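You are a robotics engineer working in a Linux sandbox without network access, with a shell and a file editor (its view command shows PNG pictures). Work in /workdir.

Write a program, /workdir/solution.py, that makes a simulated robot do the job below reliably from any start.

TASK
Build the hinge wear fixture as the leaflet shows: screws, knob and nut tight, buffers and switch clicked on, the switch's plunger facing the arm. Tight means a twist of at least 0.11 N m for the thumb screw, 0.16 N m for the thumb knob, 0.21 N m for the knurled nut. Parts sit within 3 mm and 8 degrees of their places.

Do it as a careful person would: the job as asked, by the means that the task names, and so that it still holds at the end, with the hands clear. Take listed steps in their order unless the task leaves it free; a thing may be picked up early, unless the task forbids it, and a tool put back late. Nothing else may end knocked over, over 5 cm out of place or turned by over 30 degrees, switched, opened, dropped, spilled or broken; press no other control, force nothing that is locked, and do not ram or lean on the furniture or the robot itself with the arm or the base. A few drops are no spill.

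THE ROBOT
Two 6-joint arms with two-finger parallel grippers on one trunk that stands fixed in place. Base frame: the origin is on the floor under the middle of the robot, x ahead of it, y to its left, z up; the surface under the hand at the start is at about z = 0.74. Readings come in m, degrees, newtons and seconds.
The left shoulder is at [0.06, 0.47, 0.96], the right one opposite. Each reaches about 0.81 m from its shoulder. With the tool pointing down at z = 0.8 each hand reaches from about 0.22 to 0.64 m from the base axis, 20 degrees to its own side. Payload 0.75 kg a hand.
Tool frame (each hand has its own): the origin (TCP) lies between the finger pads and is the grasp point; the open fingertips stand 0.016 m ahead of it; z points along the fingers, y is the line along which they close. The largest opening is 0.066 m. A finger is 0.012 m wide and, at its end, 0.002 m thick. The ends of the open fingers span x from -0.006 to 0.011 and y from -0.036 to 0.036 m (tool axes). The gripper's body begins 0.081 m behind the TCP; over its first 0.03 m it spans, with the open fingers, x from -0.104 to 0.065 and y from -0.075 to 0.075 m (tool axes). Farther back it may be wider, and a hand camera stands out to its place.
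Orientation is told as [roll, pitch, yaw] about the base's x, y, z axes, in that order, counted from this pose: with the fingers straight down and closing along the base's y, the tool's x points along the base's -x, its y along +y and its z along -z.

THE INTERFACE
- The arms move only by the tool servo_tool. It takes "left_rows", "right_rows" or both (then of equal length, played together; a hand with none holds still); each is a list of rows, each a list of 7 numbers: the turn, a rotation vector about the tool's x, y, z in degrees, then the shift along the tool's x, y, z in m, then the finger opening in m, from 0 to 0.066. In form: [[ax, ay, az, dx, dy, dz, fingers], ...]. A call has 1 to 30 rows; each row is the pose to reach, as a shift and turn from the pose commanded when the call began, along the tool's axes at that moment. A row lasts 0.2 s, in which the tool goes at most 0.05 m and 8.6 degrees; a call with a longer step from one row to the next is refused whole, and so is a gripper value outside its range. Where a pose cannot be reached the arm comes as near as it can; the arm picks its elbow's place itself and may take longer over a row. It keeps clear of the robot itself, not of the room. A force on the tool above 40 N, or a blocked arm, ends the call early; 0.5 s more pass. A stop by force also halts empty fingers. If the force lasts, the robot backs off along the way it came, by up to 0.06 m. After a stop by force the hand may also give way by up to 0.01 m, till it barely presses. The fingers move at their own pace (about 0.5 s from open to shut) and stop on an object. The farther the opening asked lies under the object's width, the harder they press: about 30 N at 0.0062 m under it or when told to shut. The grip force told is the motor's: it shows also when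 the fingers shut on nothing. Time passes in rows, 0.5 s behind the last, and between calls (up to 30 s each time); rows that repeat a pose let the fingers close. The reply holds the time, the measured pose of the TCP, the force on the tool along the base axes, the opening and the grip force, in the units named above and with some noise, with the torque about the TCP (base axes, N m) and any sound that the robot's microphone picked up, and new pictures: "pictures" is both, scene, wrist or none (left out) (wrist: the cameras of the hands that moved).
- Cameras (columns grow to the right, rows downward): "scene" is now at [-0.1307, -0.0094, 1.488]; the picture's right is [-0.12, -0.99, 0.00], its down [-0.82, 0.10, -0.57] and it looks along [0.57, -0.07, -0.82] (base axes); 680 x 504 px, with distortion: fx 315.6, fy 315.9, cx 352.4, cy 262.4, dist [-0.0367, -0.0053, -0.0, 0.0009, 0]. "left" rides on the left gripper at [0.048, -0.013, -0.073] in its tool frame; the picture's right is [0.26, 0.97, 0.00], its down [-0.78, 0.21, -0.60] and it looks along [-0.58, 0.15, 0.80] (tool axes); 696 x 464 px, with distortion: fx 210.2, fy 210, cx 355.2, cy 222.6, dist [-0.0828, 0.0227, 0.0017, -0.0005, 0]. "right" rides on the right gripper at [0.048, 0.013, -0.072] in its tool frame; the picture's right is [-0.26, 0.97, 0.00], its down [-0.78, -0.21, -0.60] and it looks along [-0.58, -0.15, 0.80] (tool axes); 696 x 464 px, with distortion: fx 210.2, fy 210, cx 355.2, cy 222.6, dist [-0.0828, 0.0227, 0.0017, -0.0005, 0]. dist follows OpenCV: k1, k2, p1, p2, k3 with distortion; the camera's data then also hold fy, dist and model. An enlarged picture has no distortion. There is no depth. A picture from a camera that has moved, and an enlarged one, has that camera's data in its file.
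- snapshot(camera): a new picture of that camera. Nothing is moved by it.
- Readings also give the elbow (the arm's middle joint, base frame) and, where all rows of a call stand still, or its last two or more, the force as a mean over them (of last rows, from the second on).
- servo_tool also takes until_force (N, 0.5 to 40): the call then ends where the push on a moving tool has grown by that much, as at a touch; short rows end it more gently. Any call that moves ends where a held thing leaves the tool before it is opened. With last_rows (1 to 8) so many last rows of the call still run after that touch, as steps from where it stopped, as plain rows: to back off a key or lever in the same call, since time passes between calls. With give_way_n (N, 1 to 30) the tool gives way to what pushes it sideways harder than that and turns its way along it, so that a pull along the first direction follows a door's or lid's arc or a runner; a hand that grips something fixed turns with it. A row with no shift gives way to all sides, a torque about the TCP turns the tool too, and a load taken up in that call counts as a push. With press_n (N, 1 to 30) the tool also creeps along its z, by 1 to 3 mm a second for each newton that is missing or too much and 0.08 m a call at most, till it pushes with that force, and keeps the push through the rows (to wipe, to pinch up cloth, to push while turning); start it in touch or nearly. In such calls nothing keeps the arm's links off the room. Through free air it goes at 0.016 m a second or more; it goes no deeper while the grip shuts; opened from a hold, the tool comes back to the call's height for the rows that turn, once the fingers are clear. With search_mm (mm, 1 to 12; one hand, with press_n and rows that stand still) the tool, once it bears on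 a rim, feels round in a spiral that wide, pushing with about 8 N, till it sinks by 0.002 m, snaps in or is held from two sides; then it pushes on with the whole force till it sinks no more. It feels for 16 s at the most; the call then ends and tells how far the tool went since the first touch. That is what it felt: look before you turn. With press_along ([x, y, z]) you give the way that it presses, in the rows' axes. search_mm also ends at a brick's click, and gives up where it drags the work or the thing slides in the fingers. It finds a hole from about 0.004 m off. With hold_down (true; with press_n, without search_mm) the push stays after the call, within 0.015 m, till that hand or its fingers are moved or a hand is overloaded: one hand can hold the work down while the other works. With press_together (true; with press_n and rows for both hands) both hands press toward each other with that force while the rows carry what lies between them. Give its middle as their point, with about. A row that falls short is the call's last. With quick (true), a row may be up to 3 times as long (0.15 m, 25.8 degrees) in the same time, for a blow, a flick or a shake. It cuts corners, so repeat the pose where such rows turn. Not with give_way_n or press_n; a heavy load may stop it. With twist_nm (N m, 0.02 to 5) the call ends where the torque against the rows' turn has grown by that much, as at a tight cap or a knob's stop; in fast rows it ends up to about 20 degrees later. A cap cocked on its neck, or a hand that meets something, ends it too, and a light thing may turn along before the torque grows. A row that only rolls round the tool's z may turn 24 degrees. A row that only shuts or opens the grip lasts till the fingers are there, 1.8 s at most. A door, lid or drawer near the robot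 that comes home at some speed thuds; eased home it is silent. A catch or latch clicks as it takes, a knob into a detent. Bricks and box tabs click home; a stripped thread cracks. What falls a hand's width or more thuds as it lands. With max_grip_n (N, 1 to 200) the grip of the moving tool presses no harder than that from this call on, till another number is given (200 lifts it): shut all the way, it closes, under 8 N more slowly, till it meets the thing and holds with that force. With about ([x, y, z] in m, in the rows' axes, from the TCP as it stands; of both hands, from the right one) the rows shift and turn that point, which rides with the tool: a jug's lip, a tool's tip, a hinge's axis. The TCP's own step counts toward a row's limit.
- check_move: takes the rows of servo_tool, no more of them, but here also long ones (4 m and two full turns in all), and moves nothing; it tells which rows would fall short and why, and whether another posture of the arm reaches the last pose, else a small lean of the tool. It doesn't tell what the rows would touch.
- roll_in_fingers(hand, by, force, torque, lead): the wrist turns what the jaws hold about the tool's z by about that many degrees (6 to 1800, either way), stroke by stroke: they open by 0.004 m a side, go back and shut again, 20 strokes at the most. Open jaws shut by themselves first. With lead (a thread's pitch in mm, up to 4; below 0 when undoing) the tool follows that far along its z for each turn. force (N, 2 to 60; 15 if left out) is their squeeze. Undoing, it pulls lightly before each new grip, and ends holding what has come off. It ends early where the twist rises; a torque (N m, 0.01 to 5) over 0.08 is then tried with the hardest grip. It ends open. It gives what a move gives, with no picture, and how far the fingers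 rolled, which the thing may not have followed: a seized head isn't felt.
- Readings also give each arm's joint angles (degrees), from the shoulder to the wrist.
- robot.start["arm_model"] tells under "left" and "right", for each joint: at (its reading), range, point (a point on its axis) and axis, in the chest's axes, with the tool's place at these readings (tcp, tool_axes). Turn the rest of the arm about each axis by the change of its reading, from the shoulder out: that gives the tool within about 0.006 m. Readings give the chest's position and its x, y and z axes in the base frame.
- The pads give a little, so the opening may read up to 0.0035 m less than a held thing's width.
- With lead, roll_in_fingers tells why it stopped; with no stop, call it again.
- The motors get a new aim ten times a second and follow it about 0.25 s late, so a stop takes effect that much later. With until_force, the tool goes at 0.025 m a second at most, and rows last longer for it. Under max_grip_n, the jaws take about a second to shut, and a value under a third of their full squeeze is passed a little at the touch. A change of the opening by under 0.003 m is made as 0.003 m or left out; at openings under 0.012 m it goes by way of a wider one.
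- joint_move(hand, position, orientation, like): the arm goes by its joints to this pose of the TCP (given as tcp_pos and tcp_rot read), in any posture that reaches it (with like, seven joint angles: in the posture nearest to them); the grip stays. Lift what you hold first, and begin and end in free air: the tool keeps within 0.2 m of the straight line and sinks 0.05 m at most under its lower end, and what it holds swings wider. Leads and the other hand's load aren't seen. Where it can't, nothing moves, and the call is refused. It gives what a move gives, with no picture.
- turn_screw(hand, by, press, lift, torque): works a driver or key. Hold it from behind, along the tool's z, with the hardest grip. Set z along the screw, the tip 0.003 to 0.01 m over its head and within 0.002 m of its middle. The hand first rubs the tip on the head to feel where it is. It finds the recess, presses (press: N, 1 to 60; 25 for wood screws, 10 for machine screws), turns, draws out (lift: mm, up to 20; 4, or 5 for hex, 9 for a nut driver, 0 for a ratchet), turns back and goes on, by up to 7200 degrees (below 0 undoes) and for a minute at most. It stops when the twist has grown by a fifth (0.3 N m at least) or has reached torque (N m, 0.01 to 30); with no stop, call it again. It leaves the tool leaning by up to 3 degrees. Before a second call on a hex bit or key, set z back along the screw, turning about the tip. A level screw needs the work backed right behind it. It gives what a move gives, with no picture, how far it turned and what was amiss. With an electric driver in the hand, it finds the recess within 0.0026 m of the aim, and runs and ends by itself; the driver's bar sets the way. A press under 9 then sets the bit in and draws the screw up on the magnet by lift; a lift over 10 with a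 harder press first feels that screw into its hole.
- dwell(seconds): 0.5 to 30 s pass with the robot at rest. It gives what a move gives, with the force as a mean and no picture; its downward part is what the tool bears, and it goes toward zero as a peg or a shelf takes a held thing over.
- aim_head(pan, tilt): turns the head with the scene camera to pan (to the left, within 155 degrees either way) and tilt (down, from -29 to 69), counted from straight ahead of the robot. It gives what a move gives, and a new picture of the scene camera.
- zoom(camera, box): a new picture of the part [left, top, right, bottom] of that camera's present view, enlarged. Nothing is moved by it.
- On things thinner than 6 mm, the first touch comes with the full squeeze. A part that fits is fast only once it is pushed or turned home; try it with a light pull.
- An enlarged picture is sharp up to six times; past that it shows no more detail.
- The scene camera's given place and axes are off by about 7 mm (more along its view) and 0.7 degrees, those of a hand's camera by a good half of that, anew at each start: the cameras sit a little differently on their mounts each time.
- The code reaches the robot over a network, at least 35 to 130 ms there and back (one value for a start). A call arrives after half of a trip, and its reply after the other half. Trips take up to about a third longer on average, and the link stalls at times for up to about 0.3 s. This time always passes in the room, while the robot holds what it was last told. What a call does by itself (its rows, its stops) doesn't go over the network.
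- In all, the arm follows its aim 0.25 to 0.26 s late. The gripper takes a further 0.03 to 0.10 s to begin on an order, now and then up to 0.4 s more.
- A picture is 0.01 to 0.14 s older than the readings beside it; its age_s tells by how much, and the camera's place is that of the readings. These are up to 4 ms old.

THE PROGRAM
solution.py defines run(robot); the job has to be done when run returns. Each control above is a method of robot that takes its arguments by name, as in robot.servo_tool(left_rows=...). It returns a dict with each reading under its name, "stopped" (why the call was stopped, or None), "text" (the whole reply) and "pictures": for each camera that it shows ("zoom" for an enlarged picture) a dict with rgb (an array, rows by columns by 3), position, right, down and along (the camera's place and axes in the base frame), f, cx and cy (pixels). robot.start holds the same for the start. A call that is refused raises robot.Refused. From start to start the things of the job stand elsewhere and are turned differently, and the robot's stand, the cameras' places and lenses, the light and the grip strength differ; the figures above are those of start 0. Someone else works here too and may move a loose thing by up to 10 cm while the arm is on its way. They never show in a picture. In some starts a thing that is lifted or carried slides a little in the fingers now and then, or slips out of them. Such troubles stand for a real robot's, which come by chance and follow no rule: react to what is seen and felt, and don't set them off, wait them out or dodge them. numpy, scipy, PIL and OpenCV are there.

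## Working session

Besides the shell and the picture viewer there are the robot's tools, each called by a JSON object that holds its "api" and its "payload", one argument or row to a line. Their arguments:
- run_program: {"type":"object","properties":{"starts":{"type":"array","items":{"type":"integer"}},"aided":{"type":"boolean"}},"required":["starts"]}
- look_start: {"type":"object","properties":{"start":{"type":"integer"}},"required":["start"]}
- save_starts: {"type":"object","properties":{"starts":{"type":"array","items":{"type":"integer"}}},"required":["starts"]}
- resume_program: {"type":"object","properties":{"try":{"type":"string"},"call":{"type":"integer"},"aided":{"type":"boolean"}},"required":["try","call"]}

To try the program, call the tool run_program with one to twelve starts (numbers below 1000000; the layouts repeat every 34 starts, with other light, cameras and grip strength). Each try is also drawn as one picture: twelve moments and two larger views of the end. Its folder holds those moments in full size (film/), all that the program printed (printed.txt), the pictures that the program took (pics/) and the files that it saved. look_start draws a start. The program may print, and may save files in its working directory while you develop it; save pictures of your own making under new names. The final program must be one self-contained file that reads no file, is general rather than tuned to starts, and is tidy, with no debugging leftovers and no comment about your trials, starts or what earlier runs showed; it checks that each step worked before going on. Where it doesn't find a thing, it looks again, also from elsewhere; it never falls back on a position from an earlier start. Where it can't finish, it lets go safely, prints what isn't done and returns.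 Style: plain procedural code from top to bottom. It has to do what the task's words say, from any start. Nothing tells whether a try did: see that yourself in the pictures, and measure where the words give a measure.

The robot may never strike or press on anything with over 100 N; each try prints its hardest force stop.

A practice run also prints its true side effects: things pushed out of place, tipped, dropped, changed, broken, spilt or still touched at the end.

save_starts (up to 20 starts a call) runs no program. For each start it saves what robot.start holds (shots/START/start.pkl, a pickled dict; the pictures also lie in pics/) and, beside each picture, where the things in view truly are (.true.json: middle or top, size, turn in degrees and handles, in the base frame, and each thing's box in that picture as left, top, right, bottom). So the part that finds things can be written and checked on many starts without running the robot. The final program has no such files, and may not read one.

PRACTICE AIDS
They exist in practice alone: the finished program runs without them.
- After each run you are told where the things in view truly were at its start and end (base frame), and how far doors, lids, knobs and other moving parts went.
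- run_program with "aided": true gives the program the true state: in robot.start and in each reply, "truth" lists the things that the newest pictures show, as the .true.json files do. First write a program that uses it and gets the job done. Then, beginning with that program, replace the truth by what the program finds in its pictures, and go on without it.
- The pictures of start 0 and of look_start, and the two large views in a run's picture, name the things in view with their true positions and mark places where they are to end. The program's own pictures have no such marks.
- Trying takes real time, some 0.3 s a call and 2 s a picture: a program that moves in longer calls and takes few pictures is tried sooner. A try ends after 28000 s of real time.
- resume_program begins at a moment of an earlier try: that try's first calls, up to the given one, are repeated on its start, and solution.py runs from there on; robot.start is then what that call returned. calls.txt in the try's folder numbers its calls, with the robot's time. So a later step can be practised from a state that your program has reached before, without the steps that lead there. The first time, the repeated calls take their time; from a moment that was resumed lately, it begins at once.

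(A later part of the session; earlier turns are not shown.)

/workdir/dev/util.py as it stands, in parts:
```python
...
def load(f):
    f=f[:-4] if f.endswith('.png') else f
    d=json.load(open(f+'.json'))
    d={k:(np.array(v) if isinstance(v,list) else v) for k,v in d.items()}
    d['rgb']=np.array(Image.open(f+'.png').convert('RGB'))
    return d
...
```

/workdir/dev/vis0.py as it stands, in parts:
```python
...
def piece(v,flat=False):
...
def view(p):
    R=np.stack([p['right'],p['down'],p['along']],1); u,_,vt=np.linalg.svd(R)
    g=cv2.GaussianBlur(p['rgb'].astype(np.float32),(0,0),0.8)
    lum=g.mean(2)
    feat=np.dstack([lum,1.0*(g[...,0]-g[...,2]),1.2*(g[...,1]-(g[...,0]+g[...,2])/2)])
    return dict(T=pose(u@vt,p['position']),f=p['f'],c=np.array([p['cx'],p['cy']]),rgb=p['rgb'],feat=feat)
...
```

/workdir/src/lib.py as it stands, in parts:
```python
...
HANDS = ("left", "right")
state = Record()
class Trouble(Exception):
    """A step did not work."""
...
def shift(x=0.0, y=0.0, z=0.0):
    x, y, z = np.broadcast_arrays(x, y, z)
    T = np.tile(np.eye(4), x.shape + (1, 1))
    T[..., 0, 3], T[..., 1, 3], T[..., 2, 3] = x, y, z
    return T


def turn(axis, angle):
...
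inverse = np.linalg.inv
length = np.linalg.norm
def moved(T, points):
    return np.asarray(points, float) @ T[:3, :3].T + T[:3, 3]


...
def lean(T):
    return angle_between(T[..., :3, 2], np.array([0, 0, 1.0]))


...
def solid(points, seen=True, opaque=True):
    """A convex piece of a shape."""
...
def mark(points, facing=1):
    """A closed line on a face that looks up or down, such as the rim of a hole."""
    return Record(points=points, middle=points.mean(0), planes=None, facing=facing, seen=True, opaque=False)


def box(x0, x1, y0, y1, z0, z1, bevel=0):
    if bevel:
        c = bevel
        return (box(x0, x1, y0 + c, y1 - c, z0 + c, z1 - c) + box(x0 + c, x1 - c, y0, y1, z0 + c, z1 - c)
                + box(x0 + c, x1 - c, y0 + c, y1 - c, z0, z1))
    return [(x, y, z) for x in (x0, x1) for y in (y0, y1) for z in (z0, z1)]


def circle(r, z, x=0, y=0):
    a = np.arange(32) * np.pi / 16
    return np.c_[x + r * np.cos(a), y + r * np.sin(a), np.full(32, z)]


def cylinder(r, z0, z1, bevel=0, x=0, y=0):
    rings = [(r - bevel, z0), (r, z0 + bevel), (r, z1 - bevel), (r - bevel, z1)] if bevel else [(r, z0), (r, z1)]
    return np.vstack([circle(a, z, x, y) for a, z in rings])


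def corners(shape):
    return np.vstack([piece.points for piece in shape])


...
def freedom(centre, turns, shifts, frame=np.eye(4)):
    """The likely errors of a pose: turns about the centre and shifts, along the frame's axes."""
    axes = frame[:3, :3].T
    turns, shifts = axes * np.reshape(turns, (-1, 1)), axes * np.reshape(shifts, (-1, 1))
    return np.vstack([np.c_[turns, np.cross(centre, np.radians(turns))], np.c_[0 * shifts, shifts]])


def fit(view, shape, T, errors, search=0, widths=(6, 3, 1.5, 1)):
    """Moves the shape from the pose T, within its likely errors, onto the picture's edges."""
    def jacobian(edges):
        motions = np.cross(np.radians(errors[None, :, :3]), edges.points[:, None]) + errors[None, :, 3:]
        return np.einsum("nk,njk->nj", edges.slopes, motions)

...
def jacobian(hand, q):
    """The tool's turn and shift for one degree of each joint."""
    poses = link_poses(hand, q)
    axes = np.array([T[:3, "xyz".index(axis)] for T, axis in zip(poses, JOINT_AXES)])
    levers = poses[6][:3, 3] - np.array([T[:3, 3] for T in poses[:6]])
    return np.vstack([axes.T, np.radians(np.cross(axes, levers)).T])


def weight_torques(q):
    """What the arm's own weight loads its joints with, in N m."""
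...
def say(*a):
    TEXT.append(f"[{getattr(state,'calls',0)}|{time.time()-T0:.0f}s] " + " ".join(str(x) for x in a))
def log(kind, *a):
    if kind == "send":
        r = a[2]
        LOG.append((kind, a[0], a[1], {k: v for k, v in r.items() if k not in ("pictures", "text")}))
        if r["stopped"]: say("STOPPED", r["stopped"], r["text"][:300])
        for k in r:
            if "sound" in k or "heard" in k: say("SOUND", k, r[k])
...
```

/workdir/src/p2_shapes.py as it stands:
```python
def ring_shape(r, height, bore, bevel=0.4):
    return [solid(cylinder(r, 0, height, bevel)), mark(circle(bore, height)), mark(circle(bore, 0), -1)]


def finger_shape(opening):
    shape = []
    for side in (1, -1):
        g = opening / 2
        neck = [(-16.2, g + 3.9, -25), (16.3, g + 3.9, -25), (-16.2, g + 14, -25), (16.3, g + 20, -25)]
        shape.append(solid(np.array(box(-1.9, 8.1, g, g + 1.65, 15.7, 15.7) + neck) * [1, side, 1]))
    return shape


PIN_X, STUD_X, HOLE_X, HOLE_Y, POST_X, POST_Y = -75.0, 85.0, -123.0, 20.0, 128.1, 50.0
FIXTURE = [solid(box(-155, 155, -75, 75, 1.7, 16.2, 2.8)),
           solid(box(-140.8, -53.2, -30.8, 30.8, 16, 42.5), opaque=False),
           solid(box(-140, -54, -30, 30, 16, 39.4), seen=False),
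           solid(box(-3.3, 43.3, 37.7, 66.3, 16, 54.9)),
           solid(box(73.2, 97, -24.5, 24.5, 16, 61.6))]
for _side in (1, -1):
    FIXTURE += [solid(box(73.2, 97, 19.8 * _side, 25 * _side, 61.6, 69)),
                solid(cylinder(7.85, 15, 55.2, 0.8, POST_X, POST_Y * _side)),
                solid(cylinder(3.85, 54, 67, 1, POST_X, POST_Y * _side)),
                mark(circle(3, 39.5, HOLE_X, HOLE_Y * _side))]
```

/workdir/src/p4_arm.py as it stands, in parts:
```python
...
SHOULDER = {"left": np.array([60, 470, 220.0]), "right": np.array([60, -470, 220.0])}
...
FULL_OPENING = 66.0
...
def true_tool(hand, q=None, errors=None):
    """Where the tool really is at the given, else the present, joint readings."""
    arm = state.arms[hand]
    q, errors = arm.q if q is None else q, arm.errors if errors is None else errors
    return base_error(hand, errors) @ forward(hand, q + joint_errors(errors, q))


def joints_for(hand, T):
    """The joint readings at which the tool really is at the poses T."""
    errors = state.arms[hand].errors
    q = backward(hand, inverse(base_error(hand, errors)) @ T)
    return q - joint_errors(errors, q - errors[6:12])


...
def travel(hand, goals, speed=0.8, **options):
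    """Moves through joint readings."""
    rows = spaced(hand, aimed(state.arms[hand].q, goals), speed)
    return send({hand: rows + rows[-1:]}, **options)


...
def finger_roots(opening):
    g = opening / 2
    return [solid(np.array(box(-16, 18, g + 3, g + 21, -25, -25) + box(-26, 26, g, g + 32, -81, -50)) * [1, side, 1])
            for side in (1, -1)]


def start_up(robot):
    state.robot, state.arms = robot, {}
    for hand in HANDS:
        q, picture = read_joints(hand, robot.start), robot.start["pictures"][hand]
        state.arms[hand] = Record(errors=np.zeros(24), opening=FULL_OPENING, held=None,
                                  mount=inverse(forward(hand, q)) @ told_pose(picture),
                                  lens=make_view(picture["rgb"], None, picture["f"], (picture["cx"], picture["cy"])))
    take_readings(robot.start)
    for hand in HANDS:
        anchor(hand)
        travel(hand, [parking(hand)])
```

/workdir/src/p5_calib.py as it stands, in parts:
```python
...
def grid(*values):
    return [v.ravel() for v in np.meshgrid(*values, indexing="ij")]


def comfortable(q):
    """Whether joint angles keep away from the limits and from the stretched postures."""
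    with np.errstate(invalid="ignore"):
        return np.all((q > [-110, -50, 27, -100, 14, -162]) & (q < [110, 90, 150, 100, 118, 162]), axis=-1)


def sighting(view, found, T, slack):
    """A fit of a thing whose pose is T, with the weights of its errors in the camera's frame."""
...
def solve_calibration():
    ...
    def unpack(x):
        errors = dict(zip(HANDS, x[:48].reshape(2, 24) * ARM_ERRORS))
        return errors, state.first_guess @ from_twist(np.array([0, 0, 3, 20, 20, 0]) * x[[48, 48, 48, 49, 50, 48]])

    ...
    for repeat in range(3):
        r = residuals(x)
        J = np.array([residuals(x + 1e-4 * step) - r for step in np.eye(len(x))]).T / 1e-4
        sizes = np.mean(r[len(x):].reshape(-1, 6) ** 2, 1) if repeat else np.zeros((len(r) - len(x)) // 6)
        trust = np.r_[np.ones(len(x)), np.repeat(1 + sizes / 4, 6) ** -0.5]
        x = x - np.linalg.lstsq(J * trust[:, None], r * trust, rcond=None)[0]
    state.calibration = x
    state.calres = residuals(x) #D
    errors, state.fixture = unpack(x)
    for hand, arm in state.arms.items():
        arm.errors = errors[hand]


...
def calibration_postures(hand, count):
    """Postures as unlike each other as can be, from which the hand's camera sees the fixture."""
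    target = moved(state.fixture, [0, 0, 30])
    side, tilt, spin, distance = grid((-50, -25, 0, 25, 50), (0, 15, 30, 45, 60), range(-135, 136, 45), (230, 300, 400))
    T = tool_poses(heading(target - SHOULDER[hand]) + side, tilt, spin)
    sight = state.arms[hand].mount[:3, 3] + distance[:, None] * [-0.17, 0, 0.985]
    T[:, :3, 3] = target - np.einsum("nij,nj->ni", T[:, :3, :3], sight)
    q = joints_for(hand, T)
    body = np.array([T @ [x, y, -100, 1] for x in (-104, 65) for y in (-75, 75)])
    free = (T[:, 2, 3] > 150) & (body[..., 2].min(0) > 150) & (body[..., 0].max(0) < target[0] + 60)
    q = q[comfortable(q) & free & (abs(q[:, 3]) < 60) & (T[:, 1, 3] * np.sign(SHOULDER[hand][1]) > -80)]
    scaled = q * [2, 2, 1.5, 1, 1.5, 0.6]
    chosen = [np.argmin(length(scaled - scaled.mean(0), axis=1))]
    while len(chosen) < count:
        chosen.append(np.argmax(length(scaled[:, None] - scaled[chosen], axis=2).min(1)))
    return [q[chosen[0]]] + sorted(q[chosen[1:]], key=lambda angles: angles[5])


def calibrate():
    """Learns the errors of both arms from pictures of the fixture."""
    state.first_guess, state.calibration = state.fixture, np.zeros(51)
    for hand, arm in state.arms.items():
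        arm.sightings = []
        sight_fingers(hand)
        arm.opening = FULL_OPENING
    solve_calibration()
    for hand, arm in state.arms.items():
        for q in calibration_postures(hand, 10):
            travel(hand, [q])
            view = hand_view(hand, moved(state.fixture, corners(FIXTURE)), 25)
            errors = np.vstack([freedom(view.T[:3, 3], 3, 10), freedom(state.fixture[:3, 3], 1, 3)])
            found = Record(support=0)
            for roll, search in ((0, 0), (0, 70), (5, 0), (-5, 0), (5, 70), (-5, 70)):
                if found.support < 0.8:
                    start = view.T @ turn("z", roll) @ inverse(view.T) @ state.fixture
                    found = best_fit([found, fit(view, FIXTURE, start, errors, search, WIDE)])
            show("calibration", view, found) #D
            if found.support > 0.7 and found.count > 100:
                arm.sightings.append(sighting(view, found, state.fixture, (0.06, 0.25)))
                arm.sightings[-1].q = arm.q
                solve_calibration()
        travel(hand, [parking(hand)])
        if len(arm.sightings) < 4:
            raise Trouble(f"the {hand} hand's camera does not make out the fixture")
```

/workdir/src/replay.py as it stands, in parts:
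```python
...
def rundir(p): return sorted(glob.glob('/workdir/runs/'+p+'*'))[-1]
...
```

View /tmp/m.png

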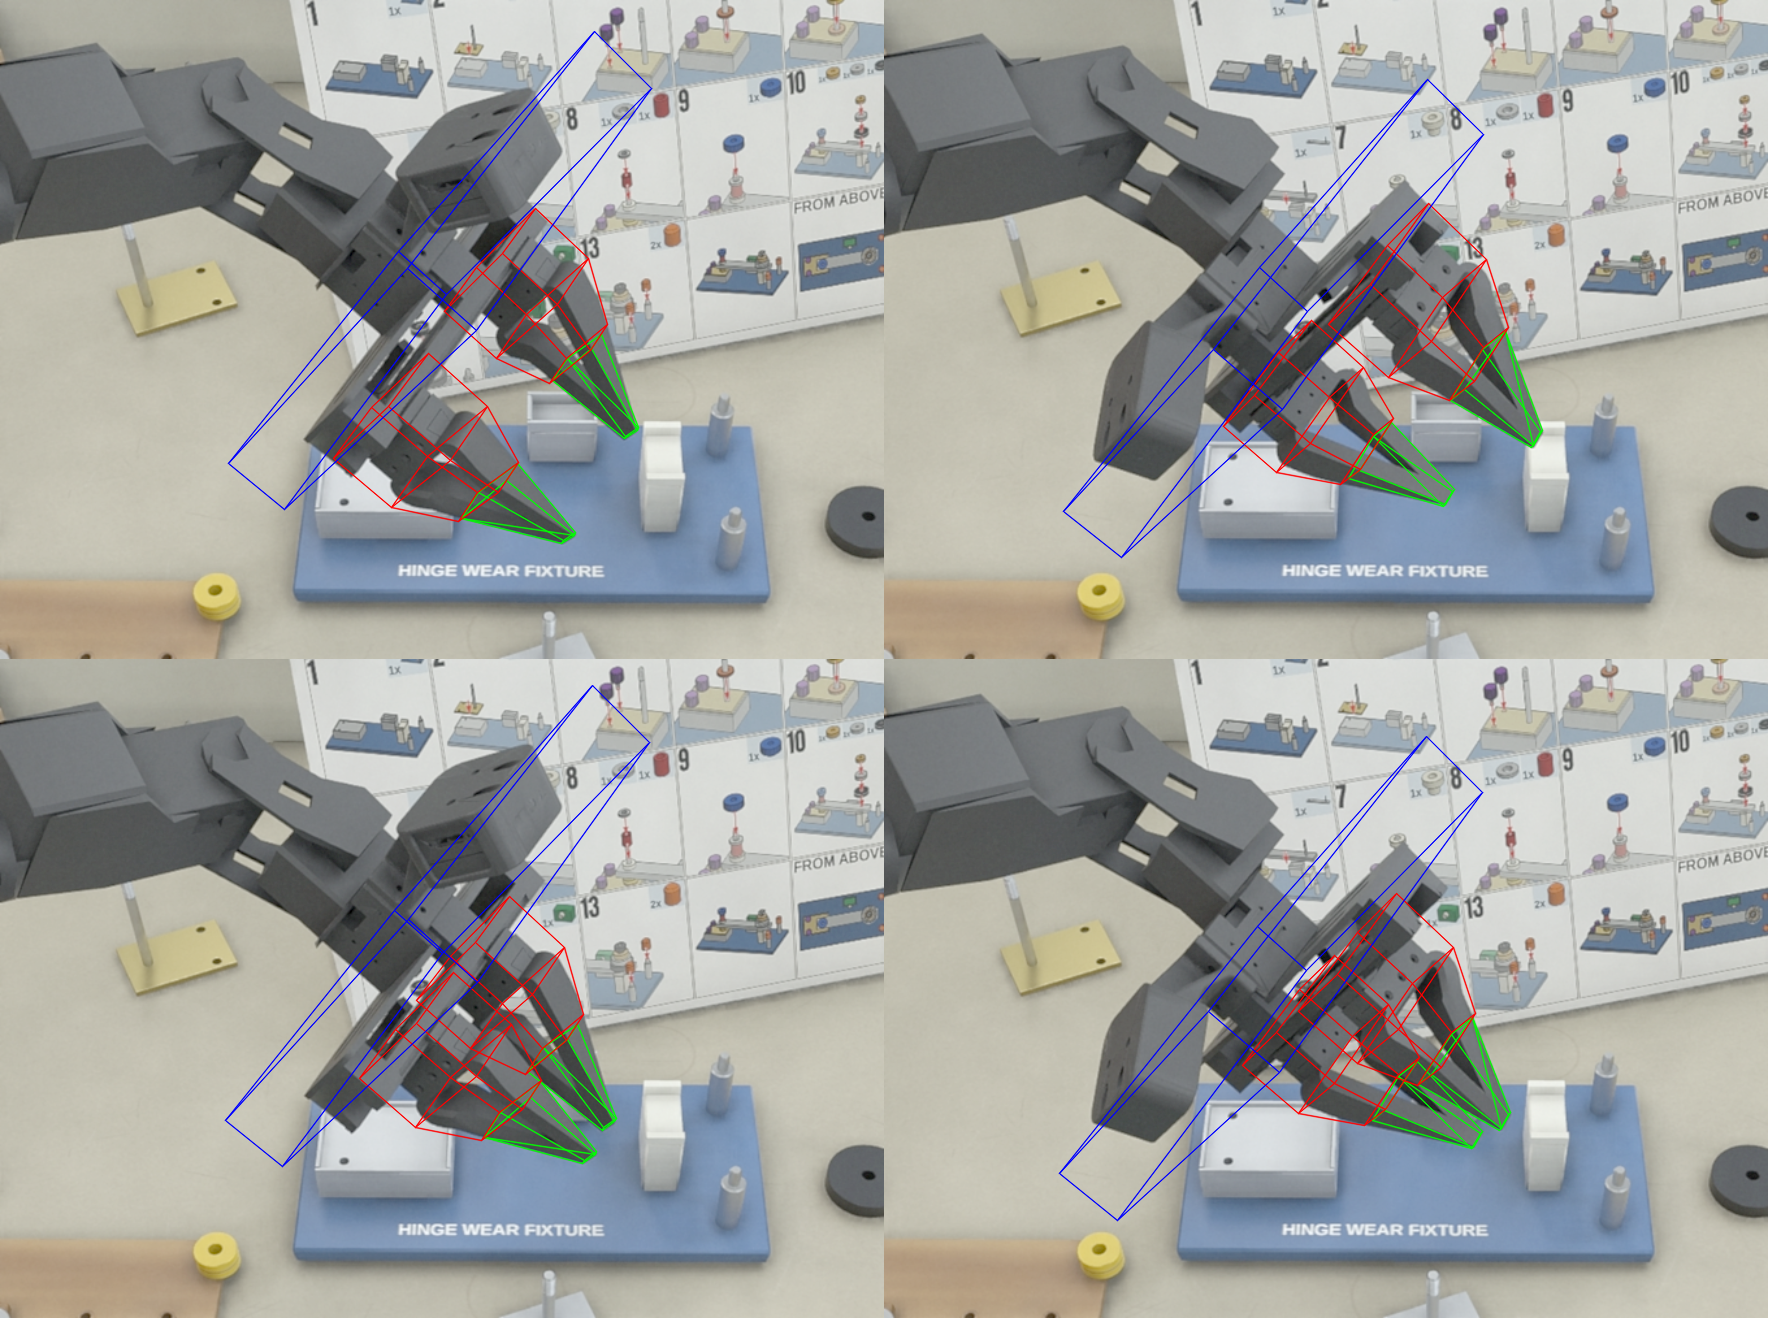

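```bash
cd /workdir/src; cat > /tmp/k.py <<'E'
import sys; sys.path.insert(0,'/workdir/src')
from lib import *; import lib, replay
S=pickle.load(open('/workdir/shots/0/start.pkl','rb'))
for j in S['arm_model']['left']['joints'] if 'joints' in S['arm_model']['left'] else []: print(j['range'],j['at'])
print(S.keys())
for hand in HANDS:
    D=[];Tq=[];Q=[]
    for run in ('011','012'):
        for l in pickle.load(open(replay.rundir(run)+'/log.pkl','rb')):
            if l[0]=='send' and hand in l[1] and not l[3]['stopped']:
                c,q=l[1][hand]; J=jacobian(hand,q); r=l[3]
                tau=J[:3].T@np.array(r[hand+'_wrist_torque'])+np.degrees(J[3:].T)@np.array(r[hand+'_force'])/1000
                D.append(q-c);Tq.append(tau);Q.append(q)
    D,Tq,Q=map(np.array,(D,Tq,Q)); G=weight_torques(Q)
    for j in range(6):
        A=np.c_[D[:,j],G[:,j],np.ones(len(D))]; x=np.linalg.lstsq(A,Tq[:,j],rcond=None)[0]
        print(hand,j+1,'Nm/deg,G,const',x.round(3),'res',(A@x-Tq[:,j]).std().round(3),'sd',Tq[:,j].std().round(3), 'dq sd',D[:,j].std().round(2))
E
python /tmp/k.py; ls /workdir/runs/010_start0 /workdir/runs/009_start0; head -c 1500 /workdir/runs/010_start0/printed.txt
```

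```text
dict_keys(['stopped', 'text', 'time', 'left_tcp_pos', 'left_tcp_rot', 'left_force', 'left_wrist_torque', 'left_finger_gap', 'left_finger_force', 'left_joint angles', 'left_elbow', 'right_tcp_pos', 'right_tcp_rot', 'right_force', 'right_wrist_torque', 'right_finger_gap', 'right_finger_force', 'right_joint angles', 'right_elbow', 'chest position', 'chest axes', 'head pan, tilt', 'pictures', 'arm_model'])
left 1 Nm/deg,G,const [ 0.46  0.   -0.08] res 0.534 sd 0.536 dq sd 0.1
left 2 Nm/deg,G,const [ 0.99 -0.12 -0.12] res 1.002 sd 1.138 dq sd 0.43
left 3 Nm/deg,G,const [ 2.33  0.92 -4.45] res 1.516 sd 1.777 dq sd 0.4
left 4 Nm/deg,G,const [ 0.08  0.27 -0.05] res 0.188 sd 0.2 dq sd 0.31
left 5 Nm/deg,G,const [0.39 0.12 0.22] res 1.252 sd 1.256 dq sd 0.24
left 6 Nm/deg,G,const [ 0.03  0.   -0.01] res 0.045 sd 0.047 dq sd 0.38
right 1 Nm/deg,G,const [-0.94  0.   -0.11] res 0.562 sd 0.572 dq sd 0.11
right 2 Nm/deg,G,const [ 2.2   0.15 -3.09] res 1.125 sd 1.294 dq sd 0.35
right 3 Nm/deg,G,const [ 4.19  0.65 -3.63] res 1.042 sd 1.973 dq sd 0.39
right 4 Nm/deg,G,const [-0.07  0.27 -0.06] res 0.194 sd 0.196 dq sd 0.28
right 5 Nm/deg,G,const [-2.9   4.23  0.78] res 1.136 sd 1.367 dq sd 0.23
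right 6 Nm/deg,G,const [ 0.    0.   -0.02] res 0.038 sd 0.038 dq sd 0.21
/workdir/runs/009_start0:
calls.txt
film
film.png
log.pkl
pics
printed.txt
say.txt
solution.py
v001.jpg

/workdir/runs/010_start0:
calls.txt
film
film.png
log.pkl
pics
printed.txt
say.txt
solution.py
views.pkl
Traceback (most recent call last):
  File "solution.py", line 707, in run
    experiment(Counted(robot))
    ~~~~~~~~~~^^^^^^^^^^^^^^^^
  File "solution.py", line 698, in experiment
    calibrate()
    ~~~~~~~~~^^
  File "solution.py", line 628, in calibrate
    raise Trouble(f"the {hand} hand's camera does not make out the fixture")
<run_path>.Trouble: the left hand's camera does not make out the fixture
```

```bash
cd /workdir; python - <<'E'
import pickle
S=pickle.load(open('/workdir/shots/0/start.pkl','rb'))
print(str(S['arm_model']['left'])[:1200])
E
cut -c1-230 runs/009_start0/say.txt | head -70; sed -n '/^def experiment/,$p' runs/009_start0/solution.py | head -70
```

```text
{'at': [42.16, 13.42, 0.0, 80.22, 0.1, 87.21, 41.82], 'range': [[-175.0, 175.0], [-104.0, 70.0], [0.0, 0.0], [2.0, 178.0], [-175.0, 175.0], [-105.0, 126.0], [-175.0, 175.0]], 'point': [[0.06, 0.47, -0.0481], [0.06, 0.47, 0.0], [0.06, 0.47, 0.0], [0.1546, 0.3844, 0.278], [0.3025, 0.2504, 0.2653], [0.3765, 0.1834, 0.259], [0.3752, 0.1843, 0.1542]], 'axis': [[0.0, 0.0, -1.0], [0.6712, 0.7413, 0.0], [0.0, 0.0, 0.0], [0.6712, 0.7413, 0.0], [-0.7398, 0.6698, 0.0634], [0.6711, 0.7414, -0.0017], [0.0121, -0.0086, 0.9999]], 'slides': [False, False, False, False, False, False, False], 'tcp': [0.3742, 0.1852, 0.0592], 'tool_axes': [[-0.9999, 0.005, 0.0113], [0.0051, 1.0, 0.0086], [-0.0113, 0.0086, -0.9999]]}
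[7|6s] view 1 7 fingers 0.00/0
[7|6s] Traceback (most recent call last):
  File "solution.py", line 706, in run
    experiment(Counted(robot))
    ~~~~~~~~~~^^^^^^^^^^^^^^^^
  File "solution.py", line 697, in experiment
    calibrate()
    ~~~~~~~~~^^
  File "solution.py", line 613, in calibrate
    sight_fingers(hand)
    ~~~~~~~~~~~~~^^^^^^
  File "solution.py", line 587, in sight_fingers
    state.arms[hand].fingers = sighting(view, found, T, (0.1, 0.5))
                               ~~~~~~~~^^^^^^^^^^^^^^^^^^^^^^^^^^^^
  File "solution.py", line 544, in sighting
    noise = change @ found.spread @ change.T + np.diag(np.repeat(slack, 3) ** 2)
                     ^^^^^^^^^^^^
AttributeError: 'types.SimpleNamespace' object has no attribute 'spread'

[7|6s] end
def experiment(robot):
    start_up(robot)
    take_readings(robot.aim_head(pan=0, tilt=55))
    state.fixture = truth_pose("hinge fixture")
    state.fixture[2,3]=0
    calibrate()
    say(state.fixture[:3,3], heading(state.fixture[:3,0]))
    for h,a in state.arms.items(): say(h,len(a.sightings),a.errors)
    say(state.calres.std(), state.calres[51:].reshape(-1,6))
    checkpoint("calibrated")


def run(robot):
    try:
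        experiment(Counted(robot))
    except Exception:
        import traceback; say(traceback.format_exc()); print(traceback.format_exc()[-600:])
    finally:
        say("end"); dump()
```

```bash
cd /workdir; ls runs/006_start0 runs/007_start13; cut -c1-260 runs/007_start13/say.txt runs/007_start13/printed.txt 2>/dev/null | head -60; sed -n '/^def run/,$p' runs/007_start13/solution.py | head -70
```

```text
runs/006_start0:
calls.txt
film
film.png
log.pkl
pics
printed.txt
solution.py

runs/007_start13:
calls.txt
film
film.png
log.pkl
pics
printed.txt
solution.py
[([0.6513, 0.0811, 0.7841], [26.8, -16.1, 1.2], 0.0, 25.6)] None
[([0.645, 0.0858, 0.7863], [25.1, -13.0, 2.3], 0.0, 25.8), ([0.5495, -0.1788, 0.7873], [21.1, 10.3, 0.1], 0.0155, 33.4)] None
[([0.6366, 0.0873, 0.7875], [24.1, -12.9, 2.8], 0.0, 25.7), ([0.5393, -0.1792, 0.7871], [19.2, 9.6, -1.0], 0.0155, 33.2)] None
[([0.627, 0.0886, 0.7886], [23.3, -12.7, 3.5], 0.0, 26.1), ([0.5291, -0.1796, 0.7868], [18.2, 11.0, -0.5], 0.0155, 33.1)] None
[([0.6177, 0.0896, 0.7898], [22.8, -12.0, 4.0], 0.0, 26.1), ([0.5182, -0.1798, 0.7867], [18.9, 10.8, 0.2], 0.0155, 33.3)] None
[([0.6082, 0.0922, 0.7917], [20.8, -11.1, 3.9], 0.0, 25.1), ([0.5072, -0.1803, 0.7866], [17.6, 10.5, -0.1], 0.0155, 33.1)] None
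[([0.5973, 0.0928, 0.7904], [9.9, -2.1, 8.1], 0.0, 25.5), ([0.4969, -0.1806, 0.7866], [18.3, 10.1, 0.0], 0.0155, 32.5)] None
[([0.5843, 0.0894, 0.7906], [12.6, -5.1, 7.8], 0.0, 25.9), ([0.4854, -0.1804, 0.7862], [19.7, 12.0, 0.0], 0.0155, 32.7)] None
[([0.5728, 0.0884, 0.7905], [11.4, -5.0, 7.8], 0.0, 25.2), ([0.4756, -0.1805, 0.7863], [19.6, 12.6, -0.4], 0.0155, 32.6)] None
[([0.5613, 0.087, 0.7907], [12.2, -4.8, 8.8], 0.0, 26.0), ([0.464, -0.1801, 0.7861], [18.9, 11.4, -0.6], 0.0155, 32.9)] None
[([0.5671, 0.0765, 0.7903], [-11.1, 9.0, 12.8], 0.0, 25.8), ([0.4699, -0.1805, 0.7855], [-7.8, -5.2, 2.8], 0.0496, 0.0)] None
[([0.5607, 0.0797, 0.8545], [-0.3, 0.2, -6.0], 0.0, 25.7), ([0.47, -0.1816, 0.8716], [0.4, 0.0, -6.7], 0.0496, 0.0)] None
def run(robot):
    t=[t for t in robot.start['truth'] if t['name']=='hinge fixture'][0]
    F=pose(turn('z',t['yaw']),(*t['centre'][:2],0.74))
    a=apply(F,[-0.125,0.050,0.045]); b=apply(F,[0.128,-0.05,0.052])
    jm(robot,'left',a+[-0.03,0.02,0.1],tool('left',a,38)); jm(robot,'right',b+[-0.03,-0.02,0.1],tool('right',b,25))
    go(robot,'left',a+[0,0,0.03],g=0); go(robot,'left',a,g=0,v=0.005,pictures='wrist')
    go(robot,'right',b+[0,0,0.04],g=0.05); go(robot,'right',b,g=0.05,v=0.005); go(robot,'right',b,g=0,hold=4,pictures='wrist')
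    g={'left':0,'right':0}
    both(robot,{'left':np.array([-0.012,0,0])},g,3)
    for i in range(9):
        r=both(robot,{h:np.array([-0.011,0,0]) for h in g},g,4)
        if r['stopped']: break
    call(robot,'zoom',camera='scene',box=[240,120,460,285])
    both(robot,{h:np.array([0.02,0,0]) for h in g},{'left':0,'right':0.05},4)
    both(robot,{h:np.array([0,0,0.1]) for h in g},{'left':0,'right':0.05},6)
    done()
```

```bash
cd /workdir/src; python - <<'E'
s=open('p2_shapes.py').read()
s='''def ring_shape(r, height, bore, bevel=0.4):
    return [solid(cylinder(r, 0, height, bevel)), mark(circle(bore, height)), mark(circle(bore, 0), -1)]


def finger_shape(opening):
    shape = []
    for side in (1, -1):
        g = opening / 2
        neck = [(-16.2, g + 3.9, -25), (16.3, g + 3.9, -25), (-16.2, g + 14, -25), (16.3, g + 20, -25)]
        shape.append(solid(np.array(box(-1.9, 8.1, g, g + 1.65, 15.7, 15.7) + neck) * [1, side, 1]))
    return shape


def filled(low, high, step):
    """Points that fill the space between two rectangles, each given as x0, x1, y0, y1, z."""
    def spread(a, b, size):
        return np.linspace(a, b, int(abs(size) / step) + 2)
    return np.array([(x, y, z) for x0, x1, y0, y1, z in spread(low, high, high[4] - low[4])
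                     for x in spread(x0, x1, x1 - x0) for y in spread(y0, y1, y1 - y0)])


def make_thing(name, shape, width=0.0, grips=(), spins=None, even=False):
    """A thing of the job. Without spins to grip it at, it is round; an even one has two like ends."""
    bounds = [(piece.points.min(0), piece.points.max(0)) for piece in shape if piece.planes is not None]
    cloud = np.vstack([filled([a[0], b[0], a[1], b[1], a[2]], [a[0], b[0], a[1], b[1], b[2]], 12) for a, b in bounds])
    return Record(name=name, shape=shape, width=width, grips=np.array(grips, float), round=spins is None,
                  spins=spins or [0], even=even, cloud=cloud, middle=(cloud.min(0) + cloud.max(0)) / 2,
                  height=cloud[:, 2].max(), T=None, base=None)


def make_ring(name, r, height, bore, grips, even=True):
    return make_thing(name, ring_shape(r, height, bore), 2 * r, [(0, 0, z) for z in grips], even=even)


def make_things():
    fixture = [solid(box(-155, 155, -75, 75, 1.7, 16.2, 2.8)),
               solid(box(-140.8, -53.2, -30.8, 30.8, 16, 42.5), opaque=False),
               solid(box(-140, -54, -30, 30, 16, 39.4), seen=False),
               solid(box(-3.3, 43.3, 37.7, 66.3, 16, 54.9)),
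               solid(box(73.2, 97, -24.5, 24.5, 16, 61.6))]
    bracket = [solid(box(-62, 18, -27, 27, 0, 4)), solid(cylinder(4, 3.5, 85, 1))]
    for side in (1, -1):
        fixture += [solid(box(73.2, 97, 19.8 * side, 25 * side, 61.6, 69)),
                    solid(cylinder(7.85, 15, 55.2, 0.8, 128.1, 50 * side)),
                    solid(cylinder(3.85, 54, 67, 1, 128.1, 50 * side)), mark(circle(3, 39.5, -123, 20 * side))]
        bracket.append(mark(circle(3.5, 4, -48, 20 * side)))
    rack = [solid(box(-25, 195, -25, 75, 0, 8)), solid(cylinder(10.7, 7.5, 21, 0, 0, 50)), mark(circle(7.3, 21, 0, 50))]
    for x in (0, 60):
        rack.append(solid(box(x - 5.4, x + 5.4, -17.6, 17.6, 7.5, 16)))
    for x in (120, 170):
        rack += [solid(cylinder(5, 7.5, 25, 0, x)), mark(circle(3.4, 25, x))]
    door_arm = [solid(box(-20, 190, -17, 17, 0, 10)), solid(cylinder(4, 9.5, 65, 1, 160)), mark(circle(7.4, 10))]
    bush = [solid(cylinder(12, 11, 19, 0.4)), solid(cylinder(6.6, 0, 11.5, 0.4)), mark(circle(4.5, 19)),
            mark(circle(4.5, 0), -1)]
    screw = [solid(cylinder(10, 13, 28, 0.8)), solid(cylinder(2.8, 0, 13.5, 0.4))]
    switch = [solid(box(-20, 20, -11, 11, 0, 27, 0.5)), solid(moved(shift(z=18) @ turn("x", 90), cylinder(5, 10.5, 21)))]
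    buffer = [solid(np.vstack([cylinder(11, 0, 18.7), circle(8.3, 21.7)])), mark(circle(4, 0), -1)]
    things = [make_thing("fixture", fixture, spins=[0]), make_thing("rack", rack, spins=[0]),
              make_thing("bracket", bracket, 8, [(0, 0, 55)], range(0, 360, 15)),
              make_thing("door arm", door_arm, 34, [(92, 0, 8)], (0, 180)),
              make_thing("switch", switch, 40, [(0, 0, 17)], (90, 270)),
              make_thing("bush", bush, 24, [(0, 0, 17), (0, 0, 10)]),
              make_ring("thrust washer", 13, 4, 5, (3, 7)), make_ring("top washer", 11, 4, 5, (3, 7)),
              make_ring("bearing", 14, 14, 4.5, [9.5]), make_ring("sleeve", 9, 20, 4.5, [10]),
              make_ring("knob", 16.2, 16, 4.4, [10]), make_ring("nut", 14, 16, 4.7, [10]),
              make_ring("black disc", 28, 12, 4.9, [9]), make_ring("silver disc", 23, 12, 4.9, [9]),
              make_ring("gold disc", 18, 12, 4.9, [9])]
    for which in ("first", "second"):
        things += [make_thing(which + " screw", screw, 20, [(0, 0, 22), (0, 0, 18)]),
                   make_thing(which + " buffer", buffer, 22, [(0, 0, 11)])]
    return {thing.name: thing for thing in things}


'''
open('p2_shapes.py','w').write(s)
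s=open('p5_calib.py').read()
s=s.replace('state.fixture = unpack(x)','state.fixture.T = unpack(x)').replace('moved(state.fixture, [0, 0, 30])','moved(state.fixture.T, [0, 0, 30])')
s=s.replace('state.first_guess, state.calibration = state.fixture, np.zeros(51)','fixture = state.fixture\n    state.first_guess, state.calibration = fixture.T, np.zeros(51)')
s=s.replace('moved(state.fixture, corners(FIXTURE))','moved(fixture.T, corners(fixture.shape))').replace('freedom(state.fixture[:3, 3], 1, 3)','freedom(fixture.T[:3, 3], 1, 3)')
s=s.replace('inverse(view.T) @ state.fixture','inverse(view.T) @ fixture.T').replace('fit(view, FIXTURE,','fit(view, fixture.shape,').replace('sighting(view, found, state.fixture,','sighting(view, found, fixture.T,')
open('p5_calib.py','w').write(s)
s=open('p4_arm.py').read()
s=s.replace('''    state.robot, state.arms = robot, {}
''','''    state.robot, state.arms, state.things = robot, {}, make_things()
    state.fixture = state.things["fixture"]
''')
s=s.replace('box(-26, 26, g, g + 32, -81, -50)','box(-27, 27, g, g + 30, -81, -48)')
open('p4_arm.py','w').write(s)
E
cat > p6_plan.py <<'E'
# ------------------------------------------------------------------------------------- planning

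MAP_SIZE = (1520, 740)
PAD = np.array([3.1, 0, 10])
FINGER_END = filled([-1.9, 8.1, 0, 1.7, 15.7], [-16.2, 16.3, 3.9, 18, -25], 5)
FINGER_ROOT = np.vstack([filled([-18, 19, 3, 20, -30], [-27, 27, 0, 28, -48], 10),
                         filled([-27, 27, 0, 28, -58], [-22, 22, 0, 28, -80], 12)])
GRIPPER_BODY = np.vstack([filled([*sides, z0], [*sides, z1], 18) for *sides, z0, z1 in (
    (-22, 22, -75, 75, -81, -110), (-104, -35, -26, 26, -85, -135), (30, 65, -28, 28, -68, -100),
    (-35, 35, -35, 35, -125, -230))])


def map_pixels(points):
    """Where points lie in the map of the table, which has a pixel for each mm."""
    return [760, 880] - np.asarray(points)[..., 1::-1]


def map_cells(points):
    pixels = np.clip(map_pixels(points), 0, np.array(MAP_SIZE) - 1).astype(int)
    return pixels[..., 1], pixels[..., 0]


def paint(image, pixels, value):
    return cv2.fillConvexPoly(image, cv2.convexHull(np.rint(pixels).astype(np.int32)), value)


def map_room(*left_out):
    """Maps, for each height, how far it is sideways to the nearest obstacle."""
    heights = state.surroundings.copy()
    pieces = [moved(thing.T, piece.points) for thing in state.things.values() for piece in thing.shape
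              if thing.T is not None and piece.planes is not None and not any(thing is other for other in left_out)]
    for points in sorted(pieces, key=lambda points: points[:, 2].max()):
        paint(heights, map_pixels(points), round(points[:, 2].max()))
    heights = np.maximum(heights, state.surroundings)
    state.levels = np.unique(heights)
    state.room = np.array([np.minimum(cv2.distanceTransform((heights < level).astype(np.uint8), cv2.DIST_L2, 3), 99)
                           for level in np.r_[state.levels, np.inf]], np.uint8)


def room(poses, points, margin=0.0):
    """The least sideways room that the points have in each of the poses, with a margin all round."""
    points = np.einsum("nij,kj->nki", poses[:, :3, :3], points, optimize=True) + poses[:, None, :3, 3]
    layers = np.searchsorted(state.levels, points[..., 2] - margin)
    return state.room[(layers, *map_cells(points))].min(1) - margin


def pair(points, opening):
    points = points + [0, opening / 2, 0]
    return np.vstack([points, points * [1, -1, 1]])


def gripper_room(tools, opening):
    return np.min([room(tools, pair(FINGER_END, opening)), room(tools, pair(FINGER_ROOT, opening), 2),
                   room(tools, GRIPPER_BODY, 7)], axis=0)


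def crowding(free):
    return np.where(free < 1, np.inf, (np.maximum(14 - free, 0) / 6) ** 2)


def posture_costs(hand, tools, rise):
    """How awkward it is for the arm to be at the tool poses and to rise from them."""
    low, high = joints_for(hand, tools), joints_for(hand, shift(z=rise) @ tools)
    strain = np.maximum(45 - np.minimum(low[:, 2], high[:, 2]), 0) / 14
    strain = np.c_[strain, np.maximum(abs(low - [0, 0, 0, 0, 70, 0]) - [90, 90, 140, 40, 35, 130], 0) / 25]
    return np.where(comfortable(low) & comfortable(high), (strain ** 2).sum(1), np.inf)


def tool_costs(tools, opening, rise):
    """What it costs each hand to be at the tool poses; infinite where it cannot."""
    tilts = 180 - lean(tools)
    costs = np.full((2,) + tilts.shape, np.inf)
    level = (abs(tools[..., 2, 1]) < 0.1) & (tilts < 62)
    for k, hand in enumerate(HANDS):
        costs[k][level] = posture_costs(hand, tools[level], rise) + (tilts[level] / 40) ** 2
    reached = np.isfinite(costs).any(0)
    if opening and reached.any():
        chunks = np.array_split(tools[reached], 1 + reached.sum() // 1000)
        costs[:, reached] += crowding(np.concatenate([gripper_room(chunk, opening) for chunk in chunks]))
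    return costs


def grasps(thing):
    """The tool poses, in the thing's frame, that hold it without running into it."""
    slant, spin, grip = grid(range(-165, 181, 15), thing.spins, range(len(thing.grips)))
    tools = shift(*thing.grips[grip].T) @ turn("z", spin) @ turn("y", 180 - slant) @ shift(*-PAD)
    points = np.vstack([pair(np.vstack([FINGER_END, FINGER_ROOT]), thing.width + 9), GRIPPER_BODY])
    planes = [piece.planes for piece in thing.shape if piece.planes is not None]
    return tools[[all((moved(T, points) @ p[:, :3].T + p[:, 3]).max(1).min() > 4 for p in planes) for T in tools]]


def wide_opening(thing):
    return min(thing.width + 16, FULL_OPENING)


def holds(thing, poses, choices, opening, rise):
    """For each pose of the thing, hand and grasp: the least cost, and the tool pose that has it."""
    spins = turn("z", np.arange(0, 360, 15) if thing.round else [0])
    tools = poses[:, None, None] @ spins[:, None] @ choices
    costs = tool_costs(tools, opening, rise).transpose(1, 2, 0, 3)
    best = tools[np.arange(len(poses))[:, None, None], costs.argmin(1), np.arange(len(choices))]
    return costs.min(1).reshape(len(poses), -1), best.reshape(len(poses), -1, 4, 4)


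def lying(thing):
    return shift(z=thing.width / 2) @ turn("y", 90) @ shift(z=-thing.middle[2])


def resting_places(thing):
    """Free places on the table to set the thing down in, and what each costs."""
    spots = shift(*grid(range(300, 700, 20), range(-600, 601, 20), 0))
    reach = np.min([length(spots[:, :2, 3] - SHOULDER[hand][:2], axis=1) for hand in HANDS], axis=0)
    spots = spots[(reach > 340) & (reach < 700) & (room(spots, np.array([[0, 0, 1.0]])) > 25 + min(thing.width, 40) / 2)]
    stands, yaws = "screw" not in thing.name, turn("z", np.arange(0, 360, 30))
    attitudes = [np.eye(4)] * stands + list(yaws @ lying(thing)) * bool(not stands or lean(thing.T) > 120) \
        if thing.round else yaws @ shift(*-thing.middle[:2])
    places = spots[:, None] @ np.array(attitudes)
    flat, foot = places.reshape(-1, 4, 4), thing.cloud
    points = np.einsum("nij,kj->nki", flat[:, :3, :3], foot) + flat[:, None, :3, 3]
    free = np.minimum(room(shift(z=1) @ flat + shift(z=thing.width / 2) - np.eye(4) if False else flat, foot), 99)
    costs = crowding(np.minimum(free, state.spare[map_cells(points)].min(1)) - 15).reshape(places.shape[:2])
    costs += 2 * (lean(places) > 45)
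    usable = np.flatnonzero(np.isfinite(costs).any(1))
    if not len(usable):
        raise Trouble("there is no room on the table")
    xy = spots[usable, :2, 3]
    chosen = [np.argmin(length(xy - [400, 0], axis=1))]
    for _ in range(35):
        chosen.append(np.argmax(length(xy[:, None] - xy[chosen], axis=2).min(1) / (250 + abs(xy[:, 1]))))
    chosen = np.unique(usable[chosen])
    usable = np.isfinite(costs[chosen])
    return places[chosen][usable], costs[chosen][usable]


def route(thing, seat, rise, slant=60, aside=False):
    """The first move of the cheapest way to bring the thing to the seat, if need be by way of the table.

    At the seat the tool leans by slant at most. With aside, the move has to end on the table.
    """
    map_room(thing)
    choices = grasps(thing)
    ends = np.array([seat, seat @ shift(z=thing.height) @ turn("y", 180)][:1 + thing.even])
    first, first_tools = holds(thing, thing.T[None], choices, wide_opening(thing), 45)
    last, last_tools = holds(thing, ends, choices, 0 if aside else min(thing.width + 8, FULL_OPENING), rise)
    last[180 - lean(last_tools) > slant + 1] = np.inf
    first = first[0] + thing.doubts(first_tools[0]) if False else first[0]
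    places, costs, tools, to_go = ends, last, last_tools, np.zeros(len(ends))
    if aside or (first + last).min() > 5:
        spots, extra = resting_places(thing)
        more, more_tools = holds(thing, spots, choices, wide_opening(thing), 45)
        places, costs, tools = np.vstack([ends, spots]), np.vstack([last, more]), np.vstack([last_tools, more_tools])
        to_go = np.r_[to_go, np.full(len(spots), 100.0 if aside else np.inf)]
        for _ in range(3):
            onward = (more + (costs + to_go[:, None]).min(0)).min(1)
            to_go[len(ends):] = np.minimum(to_go[len(ends):], onward + extra + 4)
        to_go[:len(ends)] = np.inf if aside else 0
    total = first + costs + to_go[:, None]
    place, grasp = np.unravel_index(total.argmin(), total.shape)
    if not np.isfinite(total.min()):
        raise Trouble(f"there is no way to take the {thing.name} to its place")
    say("route", thing.name, HANDS[grasp // len(choices)], "final" if place < len(ends) else places[place][:3, 3], "tilt", (180 - lean(first_tools[0, grasp])).round(), (180 - lean(tools[place, grasp])).round(), "costs", np.array([first[grasp], costs[place, grasp], to_go[place]])) #D
    return Record(hand=HANDS[grasp // len(choices)], pick=first_tools[0, grasp], put=tools[place, grasp],
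                  place=places[place], final=place < len(ends))


def go_to(hand, goal):
    """Moves to the joint readings through free air."""
    arm = state.arms[hand]
    map_room(arm.held)
    paths = []
    for start_lift, end_lift, drawn_in in zip(*grid((0, 6, 12, 20), (0, 6, 12, 20), (0, 1))):
        a, b = arm.q - [0, start_lift, 0, 0, 0, 0], goal - [0, end_lift, 0, 0, 0, 0]
        middle = (a + b) / 2
        middle[1:3] = np.array([-5, 95]) if drawn_in else middle[1:3]
        path = np.array([arm.q, a, middle, b, goal])
        tools = true_tool(hand, np.linspace(path[:-1], path[1:], 9).reshape(-1, 6))
        low = shift(z=-12) @ tools
        free = gripper_room(low, arm.gap)
        if arm.held:
            free = np.minimum(free, room(low @ arm.grip, arm.held.cloud))
        steps = length(np.diff(tools[:, :3, 3].reshape(9, 4, 3), axis=0), axis=2)
        danger = (np.maximum(25 - free, 0) / 8) ** 2
        paths.append(((danger.reshape(9, 4)[1:] * (steps + 1)).sum() + steps.sum() + 3 * (start_lift + end_lift), path))
    path = min(paths, key=lambda entry: entry[0])[1]
    return travel(hand, [q for q, before in zip(path[1:], path) if length(q - before) > 0] or [goal], 0.7)


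E
python - <<'E'
s=open('/workdir/src/p6_plan.py').read()
s=s.replace('''    free = np.minimum(room(shift(z=1) @ flat + shift(z=thing.width / 2) - np.eye(4) if False else flat, foot), 99)
    costs = crowding(np.minimum(free, state.spare[map_cells(points)].min(1)) - 15).reshape(places.shape[:2])''','''    free = np.minimum(state.room[1], state.spare)[map_cells(points)].min(1)
    costs = crowding(free - 15.0).reshape(places.shape[:2])''')
s=s.replace("first = first[0] + thing.doubts(first_tools[0]) if False else first[0]","first = first[0]")
open('/workdir/src/p6_plan.py','w').write(s)
E
```

```text
(no output)
```

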